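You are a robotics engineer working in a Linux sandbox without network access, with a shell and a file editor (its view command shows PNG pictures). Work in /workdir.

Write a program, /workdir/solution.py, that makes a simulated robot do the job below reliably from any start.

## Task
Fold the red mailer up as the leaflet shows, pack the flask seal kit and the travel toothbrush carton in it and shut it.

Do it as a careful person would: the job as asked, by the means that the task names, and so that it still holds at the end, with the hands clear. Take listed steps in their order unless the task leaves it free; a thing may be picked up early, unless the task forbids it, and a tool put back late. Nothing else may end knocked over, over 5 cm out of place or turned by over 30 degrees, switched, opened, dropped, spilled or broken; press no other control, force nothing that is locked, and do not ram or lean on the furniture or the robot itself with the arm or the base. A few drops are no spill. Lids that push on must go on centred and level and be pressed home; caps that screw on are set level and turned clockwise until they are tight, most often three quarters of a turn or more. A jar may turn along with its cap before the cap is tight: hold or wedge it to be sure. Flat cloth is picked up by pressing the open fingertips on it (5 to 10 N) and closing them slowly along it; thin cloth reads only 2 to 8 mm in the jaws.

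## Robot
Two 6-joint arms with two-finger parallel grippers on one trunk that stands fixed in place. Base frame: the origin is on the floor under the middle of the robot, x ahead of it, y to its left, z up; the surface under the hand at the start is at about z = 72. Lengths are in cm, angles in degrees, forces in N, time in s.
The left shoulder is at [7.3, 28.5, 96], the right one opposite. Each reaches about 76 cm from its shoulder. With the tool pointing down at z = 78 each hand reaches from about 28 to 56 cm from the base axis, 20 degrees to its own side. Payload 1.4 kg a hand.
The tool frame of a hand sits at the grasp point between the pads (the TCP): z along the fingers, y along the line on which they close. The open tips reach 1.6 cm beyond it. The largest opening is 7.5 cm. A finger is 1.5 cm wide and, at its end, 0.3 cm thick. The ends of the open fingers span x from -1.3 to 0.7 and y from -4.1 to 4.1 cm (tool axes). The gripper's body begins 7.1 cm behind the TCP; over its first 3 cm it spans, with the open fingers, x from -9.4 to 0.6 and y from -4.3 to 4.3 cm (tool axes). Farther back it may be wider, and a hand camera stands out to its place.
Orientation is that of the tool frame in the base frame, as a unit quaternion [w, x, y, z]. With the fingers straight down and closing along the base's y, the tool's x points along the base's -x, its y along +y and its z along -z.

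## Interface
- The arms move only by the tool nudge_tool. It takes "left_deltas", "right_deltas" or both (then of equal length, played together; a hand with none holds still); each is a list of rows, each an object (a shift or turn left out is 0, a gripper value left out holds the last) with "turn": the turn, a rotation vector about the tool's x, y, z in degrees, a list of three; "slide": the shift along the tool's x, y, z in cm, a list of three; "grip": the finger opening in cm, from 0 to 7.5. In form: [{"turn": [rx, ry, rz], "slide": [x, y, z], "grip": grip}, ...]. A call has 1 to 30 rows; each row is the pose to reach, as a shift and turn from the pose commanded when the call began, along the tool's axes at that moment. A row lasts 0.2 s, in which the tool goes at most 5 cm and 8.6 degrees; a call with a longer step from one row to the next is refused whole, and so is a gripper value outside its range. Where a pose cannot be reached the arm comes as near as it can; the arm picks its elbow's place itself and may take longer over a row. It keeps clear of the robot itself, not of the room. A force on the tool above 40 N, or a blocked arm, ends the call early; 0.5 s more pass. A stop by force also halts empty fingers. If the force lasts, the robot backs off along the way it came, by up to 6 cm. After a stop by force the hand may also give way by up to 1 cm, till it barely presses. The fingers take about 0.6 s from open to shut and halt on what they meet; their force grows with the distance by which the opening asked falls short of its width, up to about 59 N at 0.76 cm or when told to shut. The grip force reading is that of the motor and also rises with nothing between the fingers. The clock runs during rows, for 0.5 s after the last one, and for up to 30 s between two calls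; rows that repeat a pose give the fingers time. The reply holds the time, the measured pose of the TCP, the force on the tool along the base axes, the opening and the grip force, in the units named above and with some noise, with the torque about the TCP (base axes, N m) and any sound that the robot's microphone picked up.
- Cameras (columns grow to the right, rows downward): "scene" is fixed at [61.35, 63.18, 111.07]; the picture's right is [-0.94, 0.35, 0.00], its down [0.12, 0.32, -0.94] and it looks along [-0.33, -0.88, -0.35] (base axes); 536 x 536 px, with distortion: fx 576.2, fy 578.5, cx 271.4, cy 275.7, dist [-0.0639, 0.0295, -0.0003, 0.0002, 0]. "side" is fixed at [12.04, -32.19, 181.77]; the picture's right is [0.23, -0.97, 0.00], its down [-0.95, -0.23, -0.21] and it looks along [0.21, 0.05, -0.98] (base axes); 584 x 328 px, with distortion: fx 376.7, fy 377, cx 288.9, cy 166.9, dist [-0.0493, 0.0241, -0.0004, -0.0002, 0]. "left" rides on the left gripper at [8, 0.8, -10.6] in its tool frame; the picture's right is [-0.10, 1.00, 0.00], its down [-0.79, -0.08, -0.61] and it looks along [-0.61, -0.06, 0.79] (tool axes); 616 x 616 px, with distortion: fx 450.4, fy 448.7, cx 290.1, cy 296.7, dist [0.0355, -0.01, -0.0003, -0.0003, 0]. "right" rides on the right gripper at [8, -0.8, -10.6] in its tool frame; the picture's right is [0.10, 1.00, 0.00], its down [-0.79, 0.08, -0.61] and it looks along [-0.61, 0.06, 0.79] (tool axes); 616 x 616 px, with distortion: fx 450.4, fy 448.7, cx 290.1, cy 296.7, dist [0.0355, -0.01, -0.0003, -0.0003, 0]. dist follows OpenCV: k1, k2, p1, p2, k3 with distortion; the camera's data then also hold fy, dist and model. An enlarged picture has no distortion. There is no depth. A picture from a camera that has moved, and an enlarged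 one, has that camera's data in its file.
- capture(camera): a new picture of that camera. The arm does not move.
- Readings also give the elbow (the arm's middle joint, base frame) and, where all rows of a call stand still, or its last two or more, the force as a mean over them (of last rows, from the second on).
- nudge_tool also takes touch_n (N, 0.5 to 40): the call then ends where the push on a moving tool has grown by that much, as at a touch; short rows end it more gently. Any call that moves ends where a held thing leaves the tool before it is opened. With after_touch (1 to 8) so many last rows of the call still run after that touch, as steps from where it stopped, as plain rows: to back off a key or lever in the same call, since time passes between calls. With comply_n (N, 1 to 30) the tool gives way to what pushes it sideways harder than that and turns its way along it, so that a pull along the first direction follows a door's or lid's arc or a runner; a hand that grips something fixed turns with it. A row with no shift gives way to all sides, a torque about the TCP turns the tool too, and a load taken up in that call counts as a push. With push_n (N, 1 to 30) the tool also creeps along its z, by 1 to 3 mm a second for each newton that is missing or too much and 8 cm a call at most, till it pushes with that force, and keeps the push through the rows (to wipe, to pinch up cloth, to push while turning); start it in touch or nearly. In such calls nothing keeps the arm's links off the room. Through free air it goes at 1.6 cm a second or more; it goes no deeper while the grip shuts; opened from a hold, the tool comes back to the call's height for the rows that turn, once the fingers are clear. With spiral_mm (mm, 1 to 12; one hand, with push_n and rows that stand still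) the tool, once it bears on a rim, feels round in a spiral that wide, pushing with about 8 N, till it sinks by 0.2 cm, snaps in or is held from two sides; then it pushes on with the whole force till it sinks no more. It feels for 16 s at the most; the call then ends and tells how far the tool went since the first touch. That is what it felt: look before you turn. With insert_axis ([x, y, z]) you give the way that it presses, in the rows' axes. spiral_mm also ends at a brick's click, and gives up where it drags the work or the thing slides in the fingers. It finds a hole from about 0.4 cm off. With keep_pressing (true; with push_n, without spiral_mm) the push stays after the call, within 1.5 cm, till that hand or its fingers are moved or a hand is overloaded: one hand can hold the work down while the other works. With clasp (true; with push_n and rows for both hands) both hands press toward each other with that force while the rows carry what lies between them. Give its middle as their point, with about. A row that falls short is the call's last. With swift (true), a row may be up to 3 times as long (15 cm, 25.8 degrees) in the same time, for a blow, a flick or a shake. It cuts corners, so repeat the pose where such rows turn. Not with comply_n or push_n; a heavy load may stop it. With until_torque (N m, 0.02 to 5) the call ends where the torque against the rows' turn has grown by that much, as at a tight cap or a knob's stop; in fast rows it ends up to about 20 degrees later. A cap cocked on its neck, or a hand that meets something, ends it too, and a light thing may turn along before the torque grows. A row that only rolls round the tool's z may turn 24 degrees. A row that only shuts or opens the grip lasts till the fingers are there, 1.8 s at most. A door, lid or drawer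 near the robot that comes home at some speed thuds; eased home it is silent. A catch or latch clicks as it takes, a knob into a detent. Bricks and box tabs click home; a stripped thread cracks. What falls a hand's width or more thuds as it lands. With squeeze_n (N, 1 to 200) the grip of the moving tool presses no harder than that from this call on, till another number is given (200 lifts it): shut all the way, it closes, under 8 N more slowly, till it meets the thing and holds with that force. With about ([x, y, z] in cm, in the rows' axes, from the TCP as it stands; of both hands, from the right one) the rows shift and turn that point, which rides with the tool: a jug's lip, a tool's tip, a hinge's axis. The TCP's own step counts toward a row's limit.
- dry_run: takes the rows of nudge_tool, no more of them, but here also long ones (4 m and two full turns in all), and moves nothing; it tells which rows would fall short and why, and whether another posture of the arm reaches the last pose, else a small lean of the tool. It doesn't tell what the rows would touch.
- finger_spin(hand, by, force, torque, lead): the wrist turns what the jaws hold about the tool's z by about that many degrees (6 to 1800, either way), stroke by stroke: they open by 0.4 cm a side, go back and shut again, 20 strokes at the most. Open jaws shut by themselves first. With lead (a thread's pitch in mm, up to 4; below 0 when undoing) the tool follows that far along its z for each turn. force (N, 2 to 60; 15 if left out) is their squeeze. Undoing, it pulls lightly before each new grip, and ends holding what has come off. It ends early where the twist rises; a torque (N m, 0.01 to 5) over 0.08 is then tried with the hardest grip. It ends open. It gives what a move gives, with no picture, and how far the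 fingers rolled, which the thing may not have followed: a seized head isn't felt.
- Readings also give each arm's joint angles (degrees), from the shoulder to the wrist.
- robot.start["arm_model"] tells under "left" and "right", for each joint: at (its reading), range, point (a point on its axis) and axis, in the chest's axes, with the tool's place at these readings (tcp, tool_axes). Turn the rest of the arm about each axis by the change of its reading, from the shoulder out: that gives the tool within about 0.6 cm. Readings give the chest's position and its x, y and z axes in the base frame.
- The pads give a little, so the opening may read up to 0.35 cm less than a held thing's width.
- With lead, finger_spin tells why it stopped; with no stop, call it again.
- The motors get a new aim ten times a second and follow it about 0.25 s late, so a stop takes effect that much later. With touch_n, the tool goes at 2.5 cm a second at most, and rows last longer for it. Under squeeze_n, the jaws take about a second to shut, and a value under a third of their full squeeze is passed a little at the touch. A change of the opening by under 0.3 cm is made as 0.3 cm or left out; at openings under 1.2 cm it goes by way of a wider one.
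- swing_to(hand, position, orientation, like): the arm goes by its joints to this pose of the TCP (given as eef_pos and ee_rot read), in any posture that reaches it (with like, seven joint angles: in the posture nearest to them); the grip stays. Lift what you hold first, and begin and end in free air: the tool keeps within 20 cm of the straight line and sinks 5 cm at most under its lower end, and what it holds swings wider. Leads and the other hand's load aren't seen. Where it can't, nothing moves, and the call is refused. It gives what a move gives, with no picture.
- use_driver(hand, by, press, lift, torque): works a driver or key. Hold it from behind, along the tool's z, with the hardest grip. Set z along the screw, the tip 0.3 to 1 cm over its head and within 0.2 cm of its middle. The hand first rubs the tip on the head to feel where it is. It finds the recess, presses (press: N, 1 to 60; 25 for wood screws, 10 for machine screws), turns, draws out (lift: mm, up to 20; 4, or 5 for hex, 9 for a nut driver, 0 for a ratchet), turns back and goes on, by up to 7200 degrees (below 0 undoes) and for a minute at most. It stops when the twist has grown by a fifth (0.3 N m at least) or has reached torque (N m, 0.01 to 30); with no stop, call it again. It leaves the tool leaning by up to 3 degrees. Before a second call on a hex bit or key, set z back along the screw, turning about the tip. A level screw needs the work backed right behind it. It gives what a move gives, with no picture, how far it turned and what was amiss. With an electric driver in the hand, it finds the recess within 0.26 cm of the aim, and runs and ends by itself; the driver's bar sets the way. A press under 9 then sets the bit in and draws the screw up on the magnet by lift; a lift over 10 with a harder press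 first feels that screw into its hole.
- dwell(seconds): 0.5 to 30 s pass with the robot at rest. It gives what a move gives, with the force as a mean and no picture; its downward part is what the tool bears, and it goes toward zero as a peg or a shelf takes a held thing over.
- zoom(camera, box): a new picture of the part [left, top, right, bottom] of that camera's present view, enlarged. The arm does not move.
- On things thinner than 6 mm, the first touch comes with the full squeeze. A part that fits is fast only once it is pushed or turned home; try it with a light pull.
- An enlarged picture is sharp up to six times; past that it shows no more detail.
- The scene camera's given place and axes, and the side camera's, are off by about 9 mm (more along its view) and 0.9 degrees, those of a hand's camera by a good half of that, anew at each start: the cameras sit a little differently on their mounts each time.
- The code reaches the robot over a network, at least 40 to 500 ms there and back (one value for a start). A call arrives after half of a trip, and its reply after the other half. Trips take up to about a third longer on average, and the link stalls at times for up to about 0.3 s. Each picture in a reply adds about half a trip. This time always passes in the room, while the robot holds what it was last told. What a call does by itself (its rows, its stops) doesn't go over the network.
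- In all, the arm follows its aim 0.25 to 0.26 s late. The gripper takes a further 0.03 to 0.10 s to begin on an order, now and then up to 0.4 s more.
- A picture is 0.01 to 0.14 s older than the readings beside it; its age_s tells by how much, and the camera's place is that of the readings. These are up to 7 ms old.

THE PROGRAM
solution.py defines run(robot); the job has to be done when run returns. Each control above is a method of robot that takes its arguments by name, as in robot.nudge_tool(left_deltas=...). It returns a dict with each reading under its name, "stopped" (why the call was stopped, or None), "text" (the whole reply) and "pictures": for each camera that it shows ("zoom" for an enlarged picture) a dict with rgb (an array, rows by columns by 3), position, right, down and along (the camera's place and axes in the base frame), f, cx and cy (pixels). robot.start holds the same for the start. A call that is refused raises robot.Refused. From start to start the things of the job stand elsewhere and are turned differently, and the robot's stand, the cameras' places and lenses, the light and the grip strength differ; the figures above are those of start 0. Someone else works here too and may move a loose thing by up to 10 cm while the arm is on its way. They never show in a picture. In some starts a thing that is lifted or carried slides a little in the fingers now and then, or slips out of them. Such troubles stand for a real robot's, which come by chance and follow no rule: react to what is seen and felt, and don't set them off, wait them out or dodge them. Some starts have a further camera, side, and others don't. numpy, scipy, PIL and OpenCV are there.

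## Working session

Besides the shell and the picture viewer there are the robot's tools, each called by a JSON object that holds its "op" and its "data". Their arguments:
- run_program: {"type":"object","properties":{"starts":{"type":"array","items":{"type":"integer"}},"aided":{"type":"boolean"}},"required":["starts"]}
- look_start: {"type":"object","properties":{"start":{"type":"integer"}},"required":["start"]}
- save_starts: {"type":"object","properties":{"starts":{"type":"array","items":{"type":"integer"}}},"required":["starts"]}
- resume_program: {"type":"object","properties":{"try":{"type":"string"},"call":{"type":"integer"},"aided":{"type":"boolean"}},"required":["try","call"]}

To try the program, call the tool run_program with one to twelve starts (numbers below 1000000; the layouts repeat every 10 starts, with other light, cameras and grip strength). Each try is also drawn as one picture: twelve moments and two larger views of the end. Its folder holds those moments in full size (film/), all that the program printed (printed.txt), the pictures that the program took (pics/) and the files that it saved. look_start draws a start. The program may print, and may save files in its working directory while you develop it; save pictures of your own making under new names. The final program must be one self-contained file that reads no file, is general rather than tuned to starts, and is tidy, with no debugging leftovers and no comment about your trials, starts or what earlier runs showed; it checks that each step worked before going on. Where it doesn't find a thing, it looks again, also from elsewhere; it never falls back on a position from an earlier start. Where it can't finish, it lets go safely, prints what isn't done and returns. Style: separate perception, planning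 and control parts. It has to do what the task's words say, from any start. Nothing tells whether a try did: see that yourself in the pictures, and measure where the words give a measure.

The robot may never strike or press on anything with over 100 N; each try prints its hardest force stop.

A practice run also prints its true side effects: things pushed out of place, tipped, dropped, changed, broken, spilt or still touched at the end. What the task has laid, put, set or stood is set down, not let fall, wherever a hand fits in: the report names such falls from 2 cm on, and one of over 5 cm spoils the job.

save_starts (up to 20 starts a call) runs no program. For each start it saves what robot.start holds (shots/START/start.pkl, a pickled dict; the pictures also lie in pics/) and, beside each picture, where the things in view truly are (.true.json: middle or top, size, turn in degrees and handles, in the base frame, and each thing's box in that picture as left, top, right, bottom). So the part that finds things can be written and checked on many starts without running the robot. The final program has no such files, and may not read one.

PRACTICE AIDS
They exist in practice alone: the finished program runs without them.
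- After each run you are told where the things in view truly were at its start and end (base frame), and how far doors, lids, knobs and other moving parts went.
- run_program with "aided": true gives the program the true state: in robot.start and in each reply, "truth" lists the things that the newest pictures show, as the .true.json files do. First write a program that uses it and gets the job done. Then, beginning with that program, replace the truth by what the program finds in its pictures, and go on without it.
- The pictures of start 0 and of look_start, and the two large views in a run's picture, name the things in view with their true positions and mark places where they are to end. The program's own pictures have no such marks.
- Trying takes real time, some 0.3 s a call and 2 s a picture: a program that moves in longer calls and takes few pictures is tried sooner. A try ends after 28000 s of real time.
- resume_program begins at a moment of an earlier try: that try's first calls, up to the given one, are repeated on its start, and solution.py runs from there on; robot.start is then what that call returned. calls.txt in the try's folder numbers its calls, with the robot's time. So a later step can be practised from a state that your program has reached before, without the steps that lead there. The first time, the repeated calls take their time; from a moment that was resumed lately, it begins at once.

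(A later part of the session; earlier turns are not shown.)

```bash
cd /workdir; cat src/a_geom.py src/b_robot.py src/c_box.py
```

```text
import itertools
import math
import re
from collections import namedtuple

import cv2
import numpy as np
from scipy.optimize import least_squares
from scipy.spatial.transform import Rotation

TABLE_Z = 72.0
UP = np.array([0.0, 0.0, 1.0])


class Trouble(Exception):
    """A step that could not be done."""


# ===========================================================================
# Geometry (cm and degrees; poses are 4 x 4 matrices, single or stacked)
# ===========================================================================

def sind(deg):
    return np.sin(np.radians(deg))


def cosd(deg):
    return np.cos(np.radians(deg))


def bearing(x, y):
    return np.degrees(np.arctan2(y, x))


def wrap(deg):
    return (deg + 180.0) % 360.0 - 180.0


def unit(v):
    v = np.asarray(v, float)
    return v / np.linalg.norm(v, axis=-1, keepdims=True)


def rot(axis, deg):
    x, y, z = unit(axis)
    K = np.array([[0, -z, y], [z, 0, -x], [-y, x, 0]])
    a = np.radians(np.asarray(deg, float))[..., None, None]
    return np.eye(3) + np.sin(a) * K + (1 - np.cos(a)) * (K @ K)


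def rotvec(R):
    return Rotation.from_matrix(R).as_rotvec(degrees=True)


def from_rotvec(v):
    return Rotation.from_rotvec(np.array(v, float), degrees=True).as_matrix()


def pose(R=np.eye(3), p=(0, 0, 0)):
    R, p = np.asarray(R, float), np.asarray(p, float)
    T = np.zeros(np.broadcast_shapes(R.shape[:-2], p.shape[:-1]) + (4, 4))
    T[..., :3, :3], T[..., :3, 3], T[..., 3, 3] = R, p, 1
    return T


def inv(T):
    R = T[..., :3, :3].swapaxes(-1, -2)
    return pose(R, -(R @ T[..., :3, 3:])[..., 0])


def apply(T, P):
    P = np.asarray(P, float)
    if P.ndim == 1:
        return T[..., :3, :3] @ P + T[..., :3, 3]
    return P @ T[..., :3, :3].swapaxes(-1, -2) + T[..., None, :3, 3]


def turn_about(point, axis, deg):
    R = rot(axis, deg)
    point = np.asarray(point, float)
    return pose(R, point - R @ point)


def shifted(T, d):
    return pose(T[..., :3, :3], T[..., :3, 3] + np.asarray(d, float))


def on_table(x, y, yaw):
    return pose(rot(UP, yaw), (x, y, TABLE_Z))


def blend(A, B, s, point=(0, 0, 0)):
    """The pose part of the way from A to B, with the given point of it moving in a straight line."""
    R = A[:3, :3] @ from_rotvec(s * rotvec(A[:3, :3].T @ B[:3, :3]))
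    return pose(R, (1 - s) * apply(A, point) + s * apply(B, point) - R @ np.asarray(point, float))


def gap(A, B):
    """Distance and angle between two poses."""
    return (float(np.linalg.norm(A[:3, 3] - B[:3, 3])),
            float(np.linalg.norm(rotvec(A[:3, :3].T @ B[:3, :3]))))


def nearest_rotation(M):
    u, _, vt = np.linalg.svd(np.asarray(M, float))
    return u @ vt


def hand(lean_x, lean_y, camera):
    """Tool axes: fingers down with the camera toward a bearing, then the wrist leant toward +x and +y."""
    return from_rotvec((-lean_y, lean_x, 0)) @ rot(UP, camera) @ np.diag([1.0, -1.0, -1.0])


def placed(R, point, target):
    """The pose with axes R that has its own `point` at `target`."""
    return pose(R, np.asarray(target, float) - R @ np.asarray(point, float))


# ===========================================================================
# The robot: kinematics, the errors of its readings, and its bulk
# ===========================================================================

TIP = np.array([-0.2, 0.0, 1.6])
FULL_OPEN = 7.5
JOINT_STIFFNESS = np.array([80.0, 80.0, 80.0, 13.0, 12.0, 13.0])
JOINT_STICTION = np.array([0.17, 0.42, 0.28, 0.25, 0.28, 0.22])


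class Kinematics:
    """One arm: shoulder yaw, three pitches, wrist yaw and roll, from the robot's own description."""

    def __init__(self, model, chest):
        keep = [0, 1, 3, 4, 5, 6]
        self.at = np.array(model['at'], float)[keep]
        self.range = np.array(model['range'], float)[keep]
        self.point = np.array(model['point'], float)[keep] + chest
        self.axis = unit(np.array(model['axis'], float)[keep])
        self.tool = pose(nearest_rotation(np.transpose(model['tool_axes'])), np.add(model['tcp'], chest))
        T, p, axes = self.chain([0, 0, 90, 0, 90, 0])
        centre = np.array([p[4, 0], p[0, 1], p[5, 2]])
        self.sense = np.sign(axes[0, 2])
        self.wrist = apply(inv(T), centre) * (1, 0, 1)
        self.shoulder = (p[1, 0] - p[0, 0], p[1, 2])
        self.links = (p[2, 2] - p[1, 2], np.linalg.norm(p[3] - p[2]), centre[0] - p[3, 0])
        self.crook = bearing(p[3, 0] - p[2, 0], p[3, 2] - p[2, 2])

    def chain(self, q):
        """Tool pose, and each joint's point and axis, at the joint angles q."""
        q = np.asarray(q, float)
        T = pose(p=np.zeros(q.shape[:-1] + (3,)))
        points, axes = [], []
        for i in range(6):
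            points.append(apply(T, self.point[i]))
            axes.append(T[..., :3, :3] @ self.axis[i])
            T = T @ turn_about(self.point[i], self.axis[i], q[..., i] - self.at[i])
        return T @ self.tool, np.stack(points, -2), np.stack(axes, -2)

    def solve(self, T):
        """Joint angles for a tool pose; beyond the arm's length the elbow comes out of its range."""
        upper, fore, last = self.links
        d = apply(T, self.wrist) - self.point[0]
        yaw = bearing(d[..., 0], d[..., 1])
        R = rot(UP, -yaw) @ T[..., :3, :3]
        x, z = R[..., 0], R[..., 2]
        pitch = bearing(z[..., 0], -z[..., 2])
        out = np.hypot(d[..., 0], d[..., 1]) - self.shoulder[0] - last * cosd(pitch)
        up = d[..., 2] + self.point[0, 2] - self.shoulder[1] + last * sind(pitch)
        c = (out ** 2 + up ** 2 - upper ** 2 - fore ** 2) / (2 * upper * fore)
        bend = np.degrees(np.arccos(np.clip(c, -1, 1)))
        shoulder = 90 - bearing(out, up) - bearing(upper + fore * cosd(bend), fore * sind(bend))
        elbow = bend + self.crook - 100 * np.maximum(c - 1, 0)
        x0 = np.stack([-sind(pitch), 0 * pitch, -cosd(pitch)], -1)
        roll = bearing((x * x0).sum(-1), (x * np.cross(z, x0)).sum(-1))
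        swing = np.degrees(np.arcsin(np.clip(-z[..., 1], -1, 1)))
        return np.stack([self.sense * yaw, shoulder, elbow, wrap(pitch - shoulder - elbow + 90),
                         90 + self.sense * swing, self.sense * roll], -1)

    def margin(self, q):
        """Degrees left to the nearest end of a joint; a nearly straight elbow counts as one."""
        low = np.maximum(self.range[:, 0], (-180, -180, self.crook + 12, -180, 12, -180))
        high = np.minimum(self.range[:, 1], (180, 180, 180, 180, 168, 180))
        return np.minimum(q - low, high - q).min(-1)

    def gravity(self, q):
        """Rough torque of the arm's own weight on each joint (N m)."""
        T, points, axes = self.chain(q)
        torque = np.zeros(np.shape(q))
        for mass, centre, joint in ((1.5, points[..., 1:3, :].mean(-2), 1), (1.0, points[..., 2:4, :].mean(-2), 2),
                                    (0.4, points[..., 4, :], 3), (1.0, apply(T, (-4.3, 0, -10)), 5)):
            moment = (np.cross(centre[..., None, :] - points, -0.0981 * mass * UP) * axes).sum(-1)
            torque[..., :joint + 1] += moment[..., :joint + 1]
        return torque


class Errors:
    """How an arm truly lies against its readings: joint offsets, sag, its base and its camera's mount."""

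    SPREAD = np.array([0.8, 0.8, 0.8, 3.5, 2.0, 2.0] + [0.4] * 3 + [0.5] * 3
                      + [0.01, 0.1, 0.1, 0.3, 0.3, 0.3] + [0.4] * 3 + [0.3] * 3)

    def __init__(self, kin, values=None):
        self.kin = kin
        self.values = np.zeros(24) if values is None else np.asarray(values, float)
        v = self.values
        self.offset, self.sag = v[:6], v[12:18]
        self.mount = pose(from_rotvec(v[9:12]), v[6:9])
        R = from_rotvec(v[18:21])
        self.base = pose(R, v[21:24] + kin.point[0] - R @ kin.point[0])

    def true_joints(self, q):
        return q + self.offset + self.sag * self.kin.gravity(q)

    def true_pose(self, q):
        return self.base @ self.kin.chain(self.true_joints(q))[0]

    def readings(self, T):
        """The joint readings at which the tool truly has the pose T."""
        q = self.kin.solve(inv(self.base) @ T)
        return q - self.offset - self.sag * self.kin.gravity(q - self.offset)


def _finger_balls():
    """Balls [x, y, z, radius] that fill a finger whose pad lies in the plane y = 0."""
    balls = []
    for z, back, thick in ((1.38, -0.9, 0.3), (0.9, -1.3, 0.4), (0.3, -1.8, 0.55), (-0.4, -2.3, 0.75),
                           (-1.3, -3.0, 1.05), (-2.4, -4.0, 1.5), (-3.7, -5.7, 2.1), (-5.6, -9.4, 2.7)):
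        r = max(thick / 2, 0.2)
        count = max(2, math.ceil((0.55 - back - 2 * r) / (1.8 * r)) + 1)
        balls += [(x, thick / 2, z, r) for x in np.linspace(back + r, 0.55 - r, count)]
    return np.array(balls)


def _palm_balls():
    balls = [(x, y, -8.5, 1.5) for x in (-8.0, -5.6, -3.2, -0.8) for y in (-2.9, -1.0, 1.0, 2.9)]
    balls += [(-4.3, 0, z, 3.1) for z in (-11.5, -14.0, -16.5, -19.0)]
    balls += [(x, 0.15 * x, -11.5, 1.0) for x in (0.0, 1.6, 3.2, 4.8, 6.4)]
    return np.array(balls + [(8.6, 1.3, -11.2, 1.9)])


FINGER_BALLS, PALM_BALLS = _finger_balls(), _palm_balls()
FINGERS = 2 * len(FINGER_BALLS)
BALL_RADII = np.r_[FINGER_BALLS[:, 3], FINGER_BALLS[:, 3], PALM_BALLS[:, 3], [3.6] * 7, 3.2, 3.2, 3.0]
BALL_DEPTH = np.r_[FINGER_BALLS[:, 2], FINGER_BALLS[:, 2], np.full(len(BALL_RADII) - FINGERS, -10.0)]


def finger_centres(opening):
    finger = FINGER_BALLS[:, :3] + np.multiply.outer(opening, (0, 0.5, 0))[..., None, :]
    return np.concatenate([finger, finger * (1, -1, 1)], -2)


def resting(R, opening, point, target):
    """The pose with axes R that has `point` over the target and its lowest fingertip at the target's height."""
    T = placed(R, point, target)
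    lowest = (apply(T, finger_centres(opening))[:, 2] - BALL_RADII[:FINGERS]).min()
    return shifted(T, (target[2] - lowest) * UP)


class Arm:
    """What is known of one arm: where it is, and what it was last told."""

    def __init__(self, name, start):
        self.name = name
        self.side = 1 if name == 'left' else -1
        self.kin = Kinematics(start['arm_model'][name], np.array(start['chest position'], float))
        self.errors = Errors(self.kin)
        self.read(start)
        self.forget_aim()

    def read(self, reply):
        w, x, y, z = reply[self.name + '_ee_rot']
        self.raw = pose(Rotation.from_quat((x, y, z, w)).as_matrix(), reply[self.name + '_eef_pos'])
        self.q = self.kin.solve(self.raw)
        self.pose = self.errors.true_pose(self.q)
        self.force = np.array(reply.get(self.name + '_mean force', reply[self.name + '_wrist_force']))
        self.opening = reply[self.name + '_grip_width']
        self.squeeze = reply[self.name + '_finger_force']

    def forget_aim(self):
        self.sent, self.aim = self.raw, self.pose
        self.push, self.point, self.grip = np.zeros(3), TIP, self.opening
        self.wanted, self.lead = self.q, np.zeros(6)

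    def margin(self, T):
        return self.kin.margin(self.errors.readings(T))

    def order(self, T, push):
        """The next pose to ask for, so that the soft, sticky arm gets to the true pose T and exerts `push`."""
        q = self.errors.readings(T)
        self.lead = np.clip(self.lead + 2.5 * (q - self.wanted), -JOINT_STICTION, JOINT_STICTION)
        self.wanted = q
        _, points, axes = self.kin.chain(q + self.errors.offset)
        torque = np.cross(axes, apply(T, self.point) - points) @ push / 100
        q = q + self.lead + np.degrees(torque / JOINT_STIFFNESS)
        return self.kin.chain(np.clip(q, self.kin.range[:, 0] + 1, self.kin.range[:, 1] - 1))[0]

    def balls(self, T, opening):
        """Centres of the balls that fill the fingers, hand and forearm (radii: BALL_RADII)."""
        _, points, _ = self.kin.chain(self.kin.solve(T))
        elbow, pitch = points[..., 2, :], points[..., 3, :]
        centre = apply(T, self.kin.wrist)
        out = unit(points[..., 4, :] - centre)
        arm = [elbow + s * (pitch - elbow) for s in np.linspace(0, 1, 7)]
        arm += [centre + 5 * out, centre + 8 * out, (pitch + centre + 7 * out) / 2]
        fingers = apply(T, finger_centres(np.broadcast_to(opening, T.shape[:-2])))
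        return np.concatenate([fingers, apply(T, PALM_BALLS[:, :3] * (1, self.side, 1)), np.stack(arm, -2)], -2)


# ===========================================================================
# The mailer: u runs to its right, v to its back, w up; origin under the base's middle
# ===========================================================================

CARD = 0.26


def _mirror(points):
    return [(-u, v) for u, v in reversed(points)]


def _panels():
    """name: (parent, point on the crease, crease axis, outline on the flat blank)."""
    notch = [(1.08 * math.cos(a), -11.45 + 1.08 * math.sin(a)) for a in np.linspace(math.pi, 0, 7)]
    corner = [(6.07 + 2.2 * math.cos(a), 25.0 + 2.2 * math.sin(a)) for a in np.linspace(0, math.pi / 2, 5)]
    panels = {
        'base': (None, None, None, [(-9.84, -5.15), (9.84, -5.15), (9.84, 5.15), (-9.84, 5.15)]),
        'front': ('base', (0, -5.15), (-1, 0),
                  [(-9.55, -11.45)] + notch + [(9.55, -11.45), (9.55, -5.15), (-9.55, -5.15)]),
        'back': ('base', (0, 5.15), (1, 0), [(-9.55, 5.15), (9.55, 5.15), (9.55, 11.5), (-9.55, 11.5)]),
        'lid': ('back', (0, 11.5), (1, 0), [(-8.75, 11.5), (8.75, 11.5), (8.75, 21.35), (-8.75, 21.35)]),
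        'flap': ('lid', (0, 21.3), (1, 0), [(-8.27, 21.3), (8.27, 21.3)] + corner + _mirror(corner)),
    }
    ear = [(9.5, 5.5), (13.8, 5.5), (14.25, 5.95), (14.25, 9.66), (11.8, 11.11), (9.5, 11.28)]
    sided = {
        'front_ear': ('front', 9.5, [(u, -v) for u, v in reversed(ear)]),
        'back_ear': ('back', 9.5, ear),
        'outer': ('base', 9.84, [(9.84, -5.31), (16.17, -5.31), (16.17, 5.31), (9.84, 5.31)]),
        'top': ('outer', 16.13, [(16.13, -4.88), (16.8, -4.86), (16.8, 4.86), (16.13, 4.88)]),
        'inner': ('top', 16.8, [(16.8, -4.86), (22.97, -4.56), (22.97, 4.56), (16.8, 4.86)]),
        'wing': ('lid', 8.69, [(8.69, 11.8), (9.63, 11.9), (10.47, 12.23), (11.36, 12.79), (12.45, 13.79),
                               (13.24, 14.72), (14.12, 16.05), (14.12, 18.85), (8.69, 20.9)]),
    }
    for side, s in (('R', 1), ('L', -1)):
        for name, (parent, u, outline) in sided.items():
            parent = parent + side if parent in sided else parent
            panels[name + side] = (parent, (s * u, 0), (0, -s), outline if s > 0 else _mirror(outline))
    return panels


PANELS = _panels()
CREASES = [name for name in PANELS if name != 'base']


def panel_frames(angles):
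    """Each panel's map from the flat blank into the box's frame."""
    frames = {'base': np.eye(4)}
    for name in CREASES:
        parent, point, axis, _ = PANELS[name]
        a = angles.get(name, 0.0)
        frames[name] = frames[parent] @ turn_about((*point, CARD / 2), (*axis, 0), a) if a else frames[parent]
    return frames


def _hull(outline):
    """Outward edge normals and offsets of an outline's convex hull."""
    corners = cv2.convexHull(np.array(outline, np.float32))[:, 0].astype(float)
    normals = unit((np.roll(corners, -1, 0) - corners)[:, ::-1] * (1, -1))
    normals *= np.sign(((corners - corners.mean(0)) * normals).sum(1))[:, None]
    return normals, (normals * corners).sum(1)


HULLS = {name: _hull(panel[3]) for name, panel in PANELS.items()}


class Mailer:
    """Where the mailer lies and how far each crease is bent."""

    def __init__(self, x, y, yaw, angles=None):
        self.x, self.y, self.yaw = float(x), float(y), float(wrap(yaw))
        self.angles = dict(dict.fromkeys(CREASES, 0.0), **(angles or {}))
        self.pose = on_table(x, y, yaw)

    def bent(self, **angles):
        return Mailer(self.x, self.y, self.yaw, dict(self.angles, **angles))

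    def at(self, x, y, yaw):
        return Mailer(x, y, yaw, self.angles)

    def frames(self):
        return {name: self.pose @ F for name, F in panel_frames(self.angles).items()}

    def gaps(self, points):
        """Distance of the points from each panel."""
        result = {}
        for name, F in self.frames().items():
            P = apply(inv(F), points)
            normals, offsets = HULLS[name]
            beside = np.maximum((P[..., :2] @ normals.T - offsets).max(-1), 0)
            result[name] = np.hypot(beside, np.maximum(np.abs(P[..., 2] - CARD / 2) - CARD / 2, 0))
        return result
```

```bash
cd /workdir; cat src/e_plan.py src/f_rig.py
```

```text
# ===========================================================================
# Planning: what the arms must keep clear of, and ways through it
# ===========================================================================

Step = namedtuple('Step', 'pose grip push', defaults=(None, None))
Item = namedtuple('Item', 'pose size')


def box_gap(points, centre, size):
    """Distance of points from a box that is square to their axes."""
    return np.linalg.norm(np.maximum(np.abs(points - centre) - np.multiply(size, 0.5), 0), axis=-1)


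class Room:
    """The things on the table as last seen."""

    KEEP_OUT = (((0, 0, 75), (34.4, 108, 30)), ((-4, 0, 110), (20, 44, 60)), ((85, -60, 85), (50, 84, 40)))

    def __init__(self):
        self.mailer = None
        self.items = {}
        self.table_x = 32.0

    def gaps(self, points):
        """Distance of the points from each thing."""
        result = {'table': points[..., 2] - TABLE_Z}
        for i, (centre, size) in enumerate(self.KEEP_OUT):
            result['zone%d' % i] = box_gap(points, centre, size)
        for name, item in self.items.items():
            result[name] = box_gap(apply(inv(item.pose), points), 0, item.size)
        if self.mailer is not None:
            result.update(self.mailer.gaps(points))
        return result

    def clearance(self, arm, T, opening, other=None, skip=()):
        """The least gap between the arm and anything else, at each of the stacked poses T."""
        centres = arm.balls(T, opening)
        least = (np.min([g for name, g in self.gaps(centres).items() if name not in skip], 0) - BALL_RADII).min(-1)
        if other is not None:
            least = np.minimum(least, arms_gap(centres, other.balls(other.pose, other.opening)) - ARMS_APART)
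        return least


ARMS_APART = 1.0


def arms_gap(centres, others):
    a, b = centres[..., COARSE, :], others[..., COARSE, :]
    d = np.linalg.norm(a[..., :, None, :] - b[..., None, :, :], axis=-1)
    return (d - BALL_RADII[COARSE, None] - BALL_RADII[COARSE]).min((-1, -2))


COARSE = np.flatnonzero((BALL_RADII > 0.5) | (BALL_DEPTH > 1))
JOINT_REACH = np.array([0.8, 0.8, 0.7, 0.5, 0.4, 0.2])


def plan_transit(room, arm, other, goal, opening, berth=2.0):
    """Poses that lead the arm to the goal through free air, found by two trees that grow in joint space."""
    kin = arm.kin
    ends = [kin.solve(arm.aim), kin.solve(goal)]
    end_poses = kin.chain(ends)[0]
    end_gaps = room.clearance(arm, end_poses, opening, other)
    least_margin = min(3.0, arm.margin(end_poses).min() - 0.5)

    def length(a, b):
        return np.abs(a - b) @ JOINT_REACH

    def line(a, b, step):
        return np.linspace(a, b, int(length(a, b) / step) + 2)[1:]

    def free(a, b):
        q = line(a, b, 2.0)
        T = kin.chain(q)[0]
        need = np.min([np.minimum(berth, g - 0.25 + 0.08 * length(q, e)) for g, e in zip(end_gaps, ends)], 0)
        return arm.margin(T).min() >= least_margin and (room.clearance(arm, T, opening, other) >= need).all()

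    def search():
        rng = np.random.default_rng(0)
        trees = [[[ends[0]]], [[ends[1]]]]
        for k in range(600):
            mine, theirs = trees[k % 2], trees[1 - k % 2]
            if k < 8:
                target = kin.solve(shifted(end_poses[k % 2], (6, 12, 20, 28)[k // 2] * unit((-(k // 4) / 2, 0, 1))))
            else:
                target = ends[0] + rng.uniform(-0.1, 1.1, 6) * (ends[1] - ends[0]) + rng.normal(0, 22, 6)
            branch = min(mine, key=lambda path: length(path[-1], target))
            target = branch[-1] + (target - branch[-1]) * min(1, 40 / (length(branch[-1], target) + 1e-6))
            if not free(branch[-1], target):
                continue
            mine.append(branch + [target])
            for far in sorted(theirs, key=lambda path: length(path[-1], target))[:3]:
                if free(target, far[-1]):
                    return (mine[-1] + far[::-1])[::1 - 2 * (k % 2)]
        raise Trouble('no free way for the %s arm' % arm.name)

    path = ends if free(*ends) else search()
    i = 0
    while i < len(path) - 2:
        j = next(j for j in range(len(path) - 1, i, -1) if j == i + 1 or free(path[i], path[j]))
        path, i = path[:i + 1] + path[j:], i + 1
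    return list(kin.chain(np.concatenate([line(a, b, 5.0) for a, b in zip(path, path[1:])]))[0][:-1]) + [goal]


# ===========================================================================
# Control
# ===========================================================================

class Rig:
    """Plays true poses on the two soft arms."""

    ROW_TIME = 0.2

    def __init__(self, robot, room):
        self.robot, self.room = robot, room
        self.left, self.right = Arm('left', robot.start), Arm('right', robot.start)
        self.arms = (self.left, self.right)
        self.adrift = set(self.arms)

    def other(self, arm):
        return self.left if arm is self.right else self.right

    def on_side(self, side):
        return self.right if side > 0 else self.left

    def call(self, control, **arguments):
        try:
            reply = getattr(self.robot, control)(**arguments)
        except self.robot.Refused as refusal:
            raise Trouble('%s was refused: %s' % (control, refusal))
        if 'left_eef_pos' in reply:
            for arm in self.arms:
                arm.read(reply)
        return reply

    def wait(self, seconds):
        self.call('dwell', seconds=seconds)

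    def _rows(self, paths, speed, turn):
        """The steps of each arm, cut into rows that the arms play together."""
        rows = {arm: [Step(arm.aim, None, arm.push)] for arm in paths}
        for steps in zip(*paths.values()):
            legs, count = {}, 1
            for arm, step in zip(paths, steps):
                last = rows[arm][-1]
                step = step if isinstance(step, Step) else Step(step)
                step = step._replace(push=last.push if step.push is None else np.asarray(step.push, float))
                distance, angle = gap(last.pose, step.pose)
                count = max(count, distance / speed / self.ROW_TIME, angle / turn / self.ROW_TIME,
                            np.linalg.norm(step.push - last.push) / 2.5)
                legs[arm] = last, step
            count = math.ceil(count - 1e-6)
            for arm, (last, step) in legs.items():
                rows[arm] += [Step(blend(last.pose, step.pose, s, arm.point), step.grip,
                                   last.push + s * (step.push - last.push)) for s in np.arange(1, count + 1) / count]
        return {arm: steps[1:] for arm, steps in rows.items()}

    def _send(self, rows, options):
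        """One call; returns the reply. Any stop makes the robot forget what both arms were told."""
        arguments, orders = dict(options), {}
        for arm, steps in rows.items():
            deltas = arguments[arm.name + '_deltas'] = []
            for step in steps:
                orders[arm] = step, arm.order(step.pose, step.push)
                D = inv(arm.sent) @ orders[arm][1]
                deltas.append({'slide': D[:3, 3].tolist(), 'turn': rotvec(D[:3, :3]).tolist()})
                if step.grip is not None:
                    deltas[-1]['grip'] = arm.grip = float(np.clip(step.grip, 0, FULL_OPEN))
        reply = self.call('nudge_tool', **arguments)
        for arm, (step, order) in orders.items():
            arm.sent, arm.aim, arm.push = order, step.pose, step.push
        return reply['stopped'] or ('out of reach' if 'out of reach' in reply['text'] else None)

    def play(self, paths, speed=12.0, turn=30.0, hold=0, slips=2, **options):
        """Lead one or both arms through their steps; card may slip in the fingers, any other stop is trouble."""
        rows = {arm: steps + steps[-1:] * hold for arm, steps in self._rows(paths, speed, turn).items()}
        for first in range(0, len(rows[next(iter(rows))]), 30):
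            stop = self._send({arm: steps[first:first + 30] for arm, steps in rows.items()}, options)
            if not stop:
                continue
            waiting = {arm: [Step(arm.aim, None, arm.push)] for arm in self.arms if arm not in rows}
            for arm in self.arms:
                arm.forget_aim()
                self.adrift.add(arm)
            row = re.search(r'row (\d+).*left the tool', stop)
            if not (row and slips):
                raise Trouble('the move ended early: %s' % stop)
            if waiting:
                self.play(waiting, slips=0)
            rest = {arm: steps[first + int(row.group(1)) - 1:] for arm, steps in rows.items()}
            return self.play(rest, speed, turn, 1, slips - 1, **options)

    def move(self, arm, *steps, **options):
        self.play({arm: steps}, **options)

    def settle(self, arm, T, tolerance=0.1, tries=3):
        """Bring the working point to its place in T; returns how far the aim had to lead it."""
        lead = np.zeros(3)
        self.move(arm, T, hold=1)
        for _ in range(tries):
            miss = apply(T, arm.point) - apply(arm.pose, arm.point)
            if np.linalg.norm(miss) < tolerance:
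                break
            lead += 0.8 * miss
            self.move(arm, shifted(T, lead), hold=1)
        return lead

    def track(self, arm, steps, lead=(0, 0, 0), limit=2.5, tolerance=0.3, **options):
        """Go through the steps one by one, leading the aim by what the working point has been falling short."""
        lead = np.array(lead, float)
        for step in steps:
            for _ in range(3):
                self.move(arm, step._replace(pose=shifted(step.pose, lead)), hold=1, **options)
                miss = apply(step.pose, arm.point) - apply(arm.pose, arm.point)
                lead += 0.7 * miss
                lead *= limit / max(limit, np.linalg.norm(lead))
                if np.linalg.norm(miss) < tolerance:
                    break
        return lead

    def _anchor(self, arm):
        """Tell the arm an absolute pose, so that what it was last told is known again."""
        order = arm.order(arm.aim, arm.push)
        x, y, z, w = Rotation.from_matrix(order[:3, :3]).as_quat()
        self.call('swing_to', hand=arm.name, position=order[:3, 3].tolist(), orientation=[w, x, y, z],
                  like=np.insert(arm.q, 2, 0).tolist())
        arm.sent = order
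        self.adrift.discard(arm)

    def go(self, arm, goal, grip=None, speed=18.0):
        """Take the hand to a pose through free air."""
        if arm.margin(goal) < 0:
            raise Trouble('a pose is out of the %s arm\'s reach' % arm.name)
        opening = arm.opening if grip is None else max(grip, arm.opening)
        way = plan_transit(self.room, arm, self.other(arm), goal, opening)
        self.move(arm, *[Step(T, grip, (0, 0, 0)) for T in way], speed=speed, turn=36.0)
        if arm in self.adrift:
            self._anchor(arm)
```

```bash
cd /workdir; cat src/g_moves.py dev/y_lid.py dev/x_shim.py dev/e21.py
```

```text
class Flank:
    """The mailer's frame for work on its right (+1) or left (-1) side: u runs outward on that side."""

    def __init__(self, box, side):
        self.pose, self.side = box.pose, side
        self.letter = 'R' if side > 0 else 'L'

    def vector(self, u, v, w):
        return self.pose[:3, :3] @ (self.side * u, v, w)

    def point(self, u, v, w):
        return self.pose[:3, 3] + self.vector(u, v, w)

    def axes(self, lean_u, lean_v, camera):
        return self.pose[:3, :3] @ hand(self.side * lean_u, lean_v, 90 + self.side * (camera - 90))

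    def tip(self, posture, place, point=TIP):
        return placed(self.axes(*posture), point, self.point(*place))

    def rest(self, posture, place, opening=0.0, point=TIP):
        return resting(self.axes(*posture), opening, point, self.point(*place))


def pad_point(R, opening, outward):
    """The end of the pad of the finger that lies toward `outward`."""
    return TIP + (0, np.sign(R[:, 1] @ outward) * opening / 2, 0)


def swept(angle, radius, offset=0.0):
    """[out, up] from a crease to a point `offset` behind a panel that is bent by the angle."""
    return (radius * cosd(angle) + offset * sind(angle), radius * sind(angle) - offset * cosd(angle))


def easy_axes(arm, point):
    """Fingers down, the camera toward the arm's shoulder, and the wrist leant that way as far as the reach needs."""
    back = arm.kin.point[0, :2] - point[:2]
    lean = np.interp(np.linalg.norm(back), (45, 64), (0, 32)) * unit(back)
    return hand(*lean, bearing(*back))


Nook = namedtuple('Nook', 'place outward')


def _nook_pairs():
    """Inner corners of the blank's outline that face each other, so that two fingertips can hold it between them."""
    pairs = []
    for s in (1, -1):
        front = Nook(np.array([-14.85 * s, -5.9, 0]), unit((-s, -1, 0)))
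        back = Nook(np.array([14.85 * s, 5.9, 0]), unit((s, 1, 0)))
        flap = Nook(np.array([8.9 * s, 21.45, 0]), unit((s, 0.75, 0)))
        notch = Nook(np.array([0, -11.05, 0]), unit((0, -1, 0)))
        for pair in ((front, back), (front, flap), (notch, flap)):
            pairs += [pair, pair[::-1]]
    return pairs


NOOK_PAIRS = _nook_pairs()


def plan_drag(room, arms, goal):
    """Two fingertips in nooks of the flat blank take it toward the goal, as far as they can in one stroke.

    Returns the blank's poses and, for each arm, its nook and its poses.
    """
    box = room.mailer
    shift, turn = np.subtract(goal[:2], (box.x, box.y)), wrap(goal[2] - box.yaw)
    count = int(max(np.linalg.norm(shift) / 1.5, abs(turn) / 4)) + 2
    way = [box.at(*((box.x, box.y) + min(1.0, 1.8 * s) * shift), box.yaw + s * turn)
           for s in np.linspace(0, 1, count)]
    options = []
    for nooks in NOOK_PAIRS:
        strokes, ease = {}, np.full(count, 25.0)
        for arm, nook in zip(arms, nooks):
            points = np.array([apply(b.pose, nook.place) for b in way])
            poses = np.array([resting(easy_axes(arm, p), 0.0, TIP, p) for p in points])
            strokes[arm] = nook, poses
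            ease = np.minimum(ease, np.where(points[:, 0] > room.table_x + 1, arm.margin(poses), 0))
        ease = np.minimum(ease, 2 * arms_gap(*[arm.balls(strokes[arm][1], 0.0) for arm in arms]))
        reached = count if ease.min() > 8 else int((ease > 8).argmin())
        if reached > 1:
            options.append((reached, ease[:reached].min(),
                            {arm: (nook, poses[:reached]) for arm, (nook, poses) in strokes.items()}))
    if not options:
        raise Trouble('the blank lies where the two hands cannot take hold of it')
    reached, _, strokes = max(options, key=lambda option: option[:2])
    return way[:reached], strokes


def item_grasps(item):
    """Tool poses, in the item's frame, that take it across its width."""
    return [resting(hand(lean, tilt, camera), item.size[1], TIP, (0, 0, 0.35 - item.size[2] / 2))
            for camera in (0, 180) for lean in (0, -15, 15, -30, 30) for tilt in (0, -8, 8)]


def plan_carry(room, arms, start, grasps, goals, opening):
    """The arm, grasp and goal with which a thing is moved most easily; `room` is without that thing."""
    options = []
    for arm in arms:
        for grasp in grasps:
            T = np.array([start] + list(goals)) @ grasp
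            ease = np.minimum(arm.margin(T), arm.margin(shifted(T, 5 * UP))).clip(max=25)
            ease = np.minimum(ease, 30 * room.clearance(arm, T, opening, skip=['table']))
            upright = 0.1 * np.degrees(np.arccos(-grasp[2, 2]))
            options += [(min(ease[0], e) - upright - 0.3 * i, arm, grasp, goals[i]) for i, e in enumerate(ease[1:])]
    return max(options, key=lambda option: option[0])


class Crease:
    """A point on a crease that lies on the table, and the way in which its panel sticks out from there."""

    def __init__(self, flank, place, out, camera, tilt=0.0):
        self.origin, self.out = flank.point(*place, CARD / 2), flank.vector(*out, 0)
        self.along = flank.vector(abs(out[1]), abs(out[0]), 0)
        self._axes = lambda lean: flank.axes(*(lean * np.array(out) + tilt * np.abs(out[::-1])), camera)

    def radial(self, angle):
        return cosd(angle) * self.out + sind(angle) * UP

    def point(self, angle, radius, behind=0.0):
        return self.origin + radius * self.radial(angle) - behind * self.radial(angle + 90)

    def polar(self, point):
        d = point - self.origin
        return bearing(d @ self.out, d[2]), np.hypot(d @ self.out, d[2])

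    def tip(self, lean, out, up):
        return placed(self._axes(lean), TIP, self.origin + out * self.out + (up - CARD / 2) * UP)

    def rest(self, lean, out, up, opening=0.0):
        """Like tip, but `up` is the height of the lowest fingertip and `out` that of the outer finger's pad."""
        R = self._axes(lean)
        return resting(R, opening, self.pad(opening), self.origin + out * self.out + (up - CARD / 2) * UP)

    def pad(self, opening):
        return TIP + (0, np.sign(self._axes(0)[:, 1] @ self.out) * opening / 2, 0)

    def behind(self, lean, angle, radius, offset=0.5):
        """The shut fingers' tip against the outside of the panel."""
        return placed(self._axes(lean), TIP, self.point(angle, radius, offset))


def against(box, panel, spot, R, opening=0.0, point=TIP):
    """The pose with axes R that has `point` over a spot of a panel and the fingers just touching its outside."""
    F = box.frames()[panel]
    T = placed(R, point, apply(F, (*spot, 0)))
    P, radii = apply(inv(F) @ T, finger_centres(opening)), BALL_RADII[:FINGERS]
    normals, offsets = HULLS[panel]
    beside = np.maximum((P[:, :2] @ normals.T - offsets).max(1), 0)
    over = beside < radii
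    return shifted(T, -(P[over, 2] + np.sqrt(radii[over] ** 2 - beside[over] ** 2)).max() * F[:3, 2])


def between(x, table):
    """The row of a table {x: values} at x."""
    return [np.interp(x, list(table), column) for column in np.transpose(list(table.values()))]


def face_grasp(box, panel, spot, lean, camera):
    """The pose, in the mailer's frame, that takes a panel by its faces from beyond its far edge."""
    F = panel_frames(box.angles)[panel]
    R = F[:3, :3] @ rot((1, 0, 0), -90 * np.sign(spot[1])) @ hand(lean, 0, camera)
    return placed(R, TIP, apply(F, (*spot, CARD / 2)))


def wall_grasp(box, u, lean, camera):
    return face_grasp(box, 'front', (u, -8.85), lean, camera)


def astride(box, R, opening, u):
    """The pose with axes R that has one fingertip on the lid and the other on the tuck flap."""
    frames = box.frames()
    front = pad_point(R, opening, -box.pose[:3, 1])
    faces = [(frames['flap'], front), (frames['lid'], front * (1, -1, 1))]
    normals = [F[:3, 2] for F, _ in faces] + [box.pose[:3, 0]]
    offsets = [F[:3, 2] @ (F[:3, 3] - R @ tip) - 0.05 for F, tip in faces]
    return pose(R, np.linalg.solve(normals, offsets + [u + box.pose[:3, 0] @ (box.pose[:3, 3] - R @ TIP)]))


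def plan_turn(room, arms, goal):
    """One hand on the front wall takes the mailer toward the goal, as far as it can.

    Returns the arm, its grasp in the mailer's frame, and the mailer's poses.
    """
    box, end = room.mailer, on_table(*goal)
    count = int(max(gap(box.pose, end)[0] / 2.5, gap(box.pose, end)[1] / 8)) + 2
    poses = np.array([blend(box.pose, end, s) for s in np.linspace(0, 1, count)])
    options = []
    for arm, u, lean, camera in itertools.product(arms, (-6, -3.5, 3.5, 6), (-30, -15, 0, 15, 30), (0, 180)):
        grasp = wall_grasp(box, u, lean, camera)
        ease = arm.margin(poses @ grasp).clip(max=25)
        if ease[:2].min() < 6:
            continue
        centres = arm.balls(poses @ grasp, 3.0)
        own = box.gaps(apply(box.pose @ inv(poses), centres))
        gaps = [g for name, g in own.items() if not name.startswith('front')]
        gaps += [g for name, g in room.gaps(centres).items() if name not in own]
        ease = np.minimum(ease, 12 * (np.min(gaps, 0) - BALL_RADII).min(-1))
        reached = count if ease.min() > 6 else int((ease > 6).argmin())
        if reached > 1:
            options.append((reached, ease[:reached].min() - 0.1 * abs(lean) - 0.3 * abs(u), arm, grasp))
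    if not options:
        raise Trouble('the mailer stands where no hand can take hold of it')
    reached, _, arm, grasp = max(options, key=lambda option: option[:2])
    return arm, grasp, poses[:reached]

def pack(rig, name, w, yaws, vs):
    item = rig.room.items.pop(name); opening = min(FULL_OPEN, item.size[1] + 2.5); box = rig.room.mailer
    goals = [box.pose @ pose(rot(UP, a), (0, v, w + 0.9)) for v in vs for a in yaws]
    ease, arm, grasp, goal = plan_carry(rig.room, rig.arms, item.pose, item_grasps(item), goals, item.size[1] + 1.2)
    log('carry', name, arm.name, ease, goal[:3, 3], grasp[:3, 2])
    park(rig, rig.other(arm))
    rig.room.items[name] = item; arm.point = TIP
    T = item.pose @ grasp
    rig.go(arm, shifted(T, 4 * UP), opening)
    lead = rig.settle(arm, shifted(T, 2.2 * UP), 0.2, 2)
    rig.move(arm, shifted(T, lead), hold=1, speed=6)
    rig.move(arm, Step(arm.aim, 0.0), hold=5, squeeze_n=12); rig.st(arm)
    del rig.room.items[name]
    held = inv(item.pose) @ arm.pose
    rig.move(arm, shifted(arm.aim, 9 * UP))
    G = goal @ held
    rig.go(arm, shifted(G, (9 - w) * UP), speed=12)
    lead = rig.settle(arm, shifted(G, (7.3 - w) * UP), 0.2, 2); rig.see('over', ('side', arm.name))
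    rig.move(arm, shifted(G, lead - 0.1 * UP), hold=1, speed=5); rig.st(arm)
    rig.move(arm, Step(arm.aim, item.size[1] + 1.0), hold=2, squeeze_n=200)
    rig.move(arm, shifted(arm.aim, (8 - w) * UP)); rig.see('packed'); true_items(rig); rig.room.items.pop(name, None)

def hold_front(rig, holder):
    side = holder.side; box = rig.room.mailer
    grip_front(rig, holder, wall_grasp(box, -4.6 * side, -35 * side, 90 + 90 * side))
    rig.move(holder, Step(holder.aim, None, -12 * UP), hold=1); rig.see('held', ('side',))

WING_POSTURES = {0: (60, 0, -125), 30: (60, 3, -118), 60: (60, -10, -120), 90: (60, -20, -120), 120: (60, -30, -120), 150: (52, -48, -132)}
def wing(rig, side, top=148, wait=8):
    arm = rig.on_side(side); box = rig.room.mailer; f = Flank(box, side); name = 'wing' + f.letter; arm.point = TIP
    def at(a, force=0.0, off=0.0):
        return pushing(box.bent(**{name: a, 'lid': 5 * cosd(a) * (force > 0)}), name, (side * 12.5, 16.8), f.axes(*between(a, WING_POSTURES)), force, off)
    T = at(0, 0, 1.2).pose
    rig.go(arm, shifted(T, f.vector(3.5, 0, 1)), 0.0)
    rig.settle(arm, T, 0.2, 1); rig.st(arm); rig.see('behind', ('side',))
    for b0, b1 in ((0, 45), (45, 95), (95, top)):
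        rig.move(arm, *[at(a, 3.4) for a in np.linspace(b0, b1, 5)], speed=6, hold=2); rig.st(arm); rig.see('%d' % b1, ('side',))
    rig.wait(wait)
    rig.move(arm, *[at(a) for a in np.linspace(top, 65, 6)[1:]], speed=8)
    rig.move(arm, shifted(arm.aim, f.vector(3, 0, 1))); rig.see(name, ('side',))

def bend_flap(rig, arm, top=76):
    box = rig.room.mailer; arm.point = TIP
    T = box.pose @ face_grasp(box, 'flap', (-3.5, 23.6), -45, 180)
    rig.go(arm, shifted(T, -5 * T[:3, 2]), 4.0)
    rig.settle(arm, T, 0.2, 1)
    rig.move(arm, Step(arm.aim, 0.0), hold=4, squeeze_n=40); rig.st(arm, 'gripped'); box = rig.see('gripped', ('side',))
    held = inv(box.frames()['flap']) @ arm.aim
    def at(a): return box.bent(flap=a, lid=-4 * (a > 0)).frames()['flap'] @ held
    rig.move(arm, *map(at, np.linspace(0, top, 7)[1:]), speed=6, hold=3); rig.st(arm); rig.see('bent', ('side',))
    rig.wait(5)
    rig.move(arm, *map(at, np.linspace(top, 45, 4)[1:]), speed=6, hold=1)
    rig.move(arm, Step(arm.aim, 4.0), hold=2, squeeze_n=200)
    rig.move(arm, shifted(arm.aim, -5 * arm.aim[:3, 2])); rig.see('flap bent')

def shut(rig):
    arm, holder = rig.left, rig.right; box = rig.room.mailer; f = Flank(box, -1); arm.point = holder.point = TIP
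    T = Flank(box, 1).rest((35, -10, -90), (9.6, 0.5, 6.55))
    rig.go(holder, shifted(T, 2.5 * UP), 0.0)
    lead = rig.settle(holder, shifted(T, 0.5 * UP), 0.1, 2)
    rig.move(holder, Step(shifted(T, lead), None, -20 * UP), hold=1); rig.st(holder); box = rig.see('held', ('side',)); f = Flank(box, -1)
    def fold(a, off=0.0, force=0.0):
        b = box.bent(flap=a, lid=0); R = f.axes(20, np.interp(a, (40, 118), (-15, 0)), 0)
        return Step(shifted(against(b, 'flap', (-2, 25.5), R, 5.0, pad_point(R, 5.0, f.vector(0, -1, 0))), off * UP), None, force * b.frames()['flap'][:3, 2])
    a0 = box.angles['flap']
    rig.go(arm, fold(a0 - 5, 3).pose, 5.0)
    rig.settle(arm, fold(a0 - 5, 0.8).pose, 0.15, 1)
    for b0, b1 in ((a0, 85), (85, 118)):
        rig.move(arm, *[fold(a, 0, 4) for a in np.linspace(b0, b1, 4)], speed=5, hold=2); rig.st(arm); rig.see('%d' % b1, ('side',))
    def carry(a):
        b = box.bent(flap=118, lid=a); F = b.frames()
        return Step(astride(b, f.axes(20, -0.45 * a, 0), 5.0, -2), None, 2.5 * F['flap'][:3, 2] + 4 * F['lid'][:3, 2])
    lead = (0, 0, 0)
    for A in ((6, 15), (25, 35), (44, 52), (58, 63)):
        lead = rig.track(arm, map(carry, A), lead, speed=5); rig.st(arm, lead); rig.see('lid %d' % A[1], ('side', 'scene'))
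    def press(a, force=4):
        b = box.bent(lid=a); R = f.axes(20, np.interp(a, (63, 90), (-15, -5)), 0)
        return Step(against(b, 'lid', (-2, 18.0), R, 7.4, pad_point(R, 7.4, f.vector(0, 1, 0))), 7.4, force * b.frames()['lid'][:3, 2])
    lead = rig.track(arm, [press(65)], lead / 2, speed=3); rig.st(arm, lead); rig.see('opened', ('side', 'scene'))
    for A in ((72, 80), (88,)):
        lead = rig.track(arm, map(press, A), lead, speed=4); rig.st(arm, lead); rig.see('lid %d' % A[-1], ('side', 'scene'))
    for F in (10, 18, 26):
        rig.move(arm, press(90, F), hold=2); rig.st(arm); rig.see('F%d' % F, ('side',))
    rig.move(arm, press(90, 0), shifted(press(90).pose, 8 * UP)); rig.see('off')
    let_go(rig, holder, 5); rig.wait(20); rig.see('end')

import pickle, json
def log(*a):
    s = ' '.join(str(np.round(x, 2).tolist()) if isinstance(x, (np.ndarray, float, tuple)) else str(x) for x in a)
    with open('log.txt', 'a') as f: f.write(s + '\n')
NAMES = {'front wall':'front','back wall':'back','lid':'lid','tuck flap':'flap'}
for _s,_l in (('left','L'),('right','R')):
    for _a,_b in (('front ear','front_ear'),('back ear','back_ear'),('outer wall','outer'),('wall top','top'),('inner wall','inner'),('lid wing','wing')): NAMES[_s+' '+_a]=_b+_l
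class DevRig(Rig):
    def __init__(s, robot, room):
        if 'arm_model' not in robot.start: robot.start['arm_model']=MODEL
        s.n=0; s.truth={}; s.fresh={}; s.shots=[]
        Rig.__init__(s, robot, room)
        for a in s.arms:
            a.errors=Errors(a.kin, CAL[a.name][:24]); a.read(robot.start); a.forget_aim()
    def call(s, control, **kw):
        s.n+=1
        r=Rig.call(s, control, **kw)
        s.fresh={t['name']:t for t in r.get('truth') or []}; s.truth.update(s.fresh)
        for l in r['text'].split('\n'):
            if l and not l.startswith(('t:','left_','right_','chest','taken')) and 'joints allow' not in l and 'times; it has' not in l: log('>>', s.n, l[:300])
        if r.get('stopped'): log('stopped', r['stopped'])
        return r
    def play(s, paths, **kw):
        Rig.play(s, paths, **kw)
        g = arms_gap(*[a.balls(a.aim, a.opening) for a in s.arms])
        if g < 2: log('   !! arms gap', float(g))
    def look(s, cam, P, half):
        pic = Picture(dict(CAMS[cam], rgb=np.zeros(CAMS[cam]['shape'])))
        c = pic.project(np.array(P, float)); r = half * pic.f[0] / np.linalg.norm(pic.pose[:3, 3] - P)
        a = pic.w / pic.h; ry = min(r, pic.h / 2 - 1); rx = ry * a
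        c = np.clip(c, [rx, ry], [pic.w - rx, pic.h - ry])
        return s.call('zoom', camera=cam, box=[float(x) for x in (c[0] - rx, c[1] - ry, c[0] + rx, c[1] + ry)])
    def see(s, tag='', cams=('side','scene'), at=(0,3,5), half=20):
        box=s.room.mailer; seen={}
        for c in cams:
            if c in ('left','right'): s.call('capture',camera=c)
            else: s.look(c, apply(box.pose,at), half)
            seen.update(s.fresh)
        ang={NAMES.get(n[11:],n):t['now'] for n,t in seen.items() if 'now' in t and n.startswith('red mailer')}
        x,y,yaw=box.x,box.y,box.yaw
        if 'red mailer' in seen:
            t=seen['red mailer']; x,y=t['centre'][:2]; yaw=t['yaw']
            if t['tilt']: log('   tilt',t['tilt'],t['centre'])
        s.room.mailer=box=Mailer(x,y,yaw,dict(box.angles,**{k:v for k,v in ang.items() if k in PANELS}))
        log('#%d'%s.n,tag,'box %.1f %.1f %.0f'%(x,y,yaw),' '.join('%s=%.0f'%kv for kv in sorted(ang.items()) if abs(kv[1])>=1))
        return box
    def st(s, a, tag=''):
        B=s.room.mailer.pose
        log('   ',a.name,tag,'at',apply(inv(B)@a.pose,a.point),'aim',apply(inv(B)@a.aim,a.point),'F',a.force@B[:3,:3],'open',a.opening,a.squeeze)
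    def probe(s,a,T,tag):
        O=a.order(T,np.zeros(3)); D=inv(a.sent)@O
        r=s.robot.dry_run(**{a.name+'_deltas':[dict(slide=D[:3,3].tolist(),turn=rotvec(D[:3,:3]).tolist())]})
        log('probe',tag,[l[:250] for l in r['text'].split('\n') if l and not l.startswith(('t:','left_','right_','chest'))])
def where():
    import traceback, sys
    return [(f.name, f.lineno) for f in traceback.extract_tb(sys.exc_info()[2])]

UPRIGHT = dict(front=89, back=89, front_earL=89, front_earR=89, back_earL=89, back_earR=89, outerL=90, outerR=90, topL=93, topR=93, innerL=86, innerR=86)
def run(robot):
    rig = begin(robot, Mailer(40.9, 0.0, -92, dict(UPRIGHT, flap=41, wingL=87, wingR=90))); rig.room.items = {}
    try:
        shut(rig)
    except Trouble as e:
        log('TROUBLE', e, where()); rig.see('end')
```

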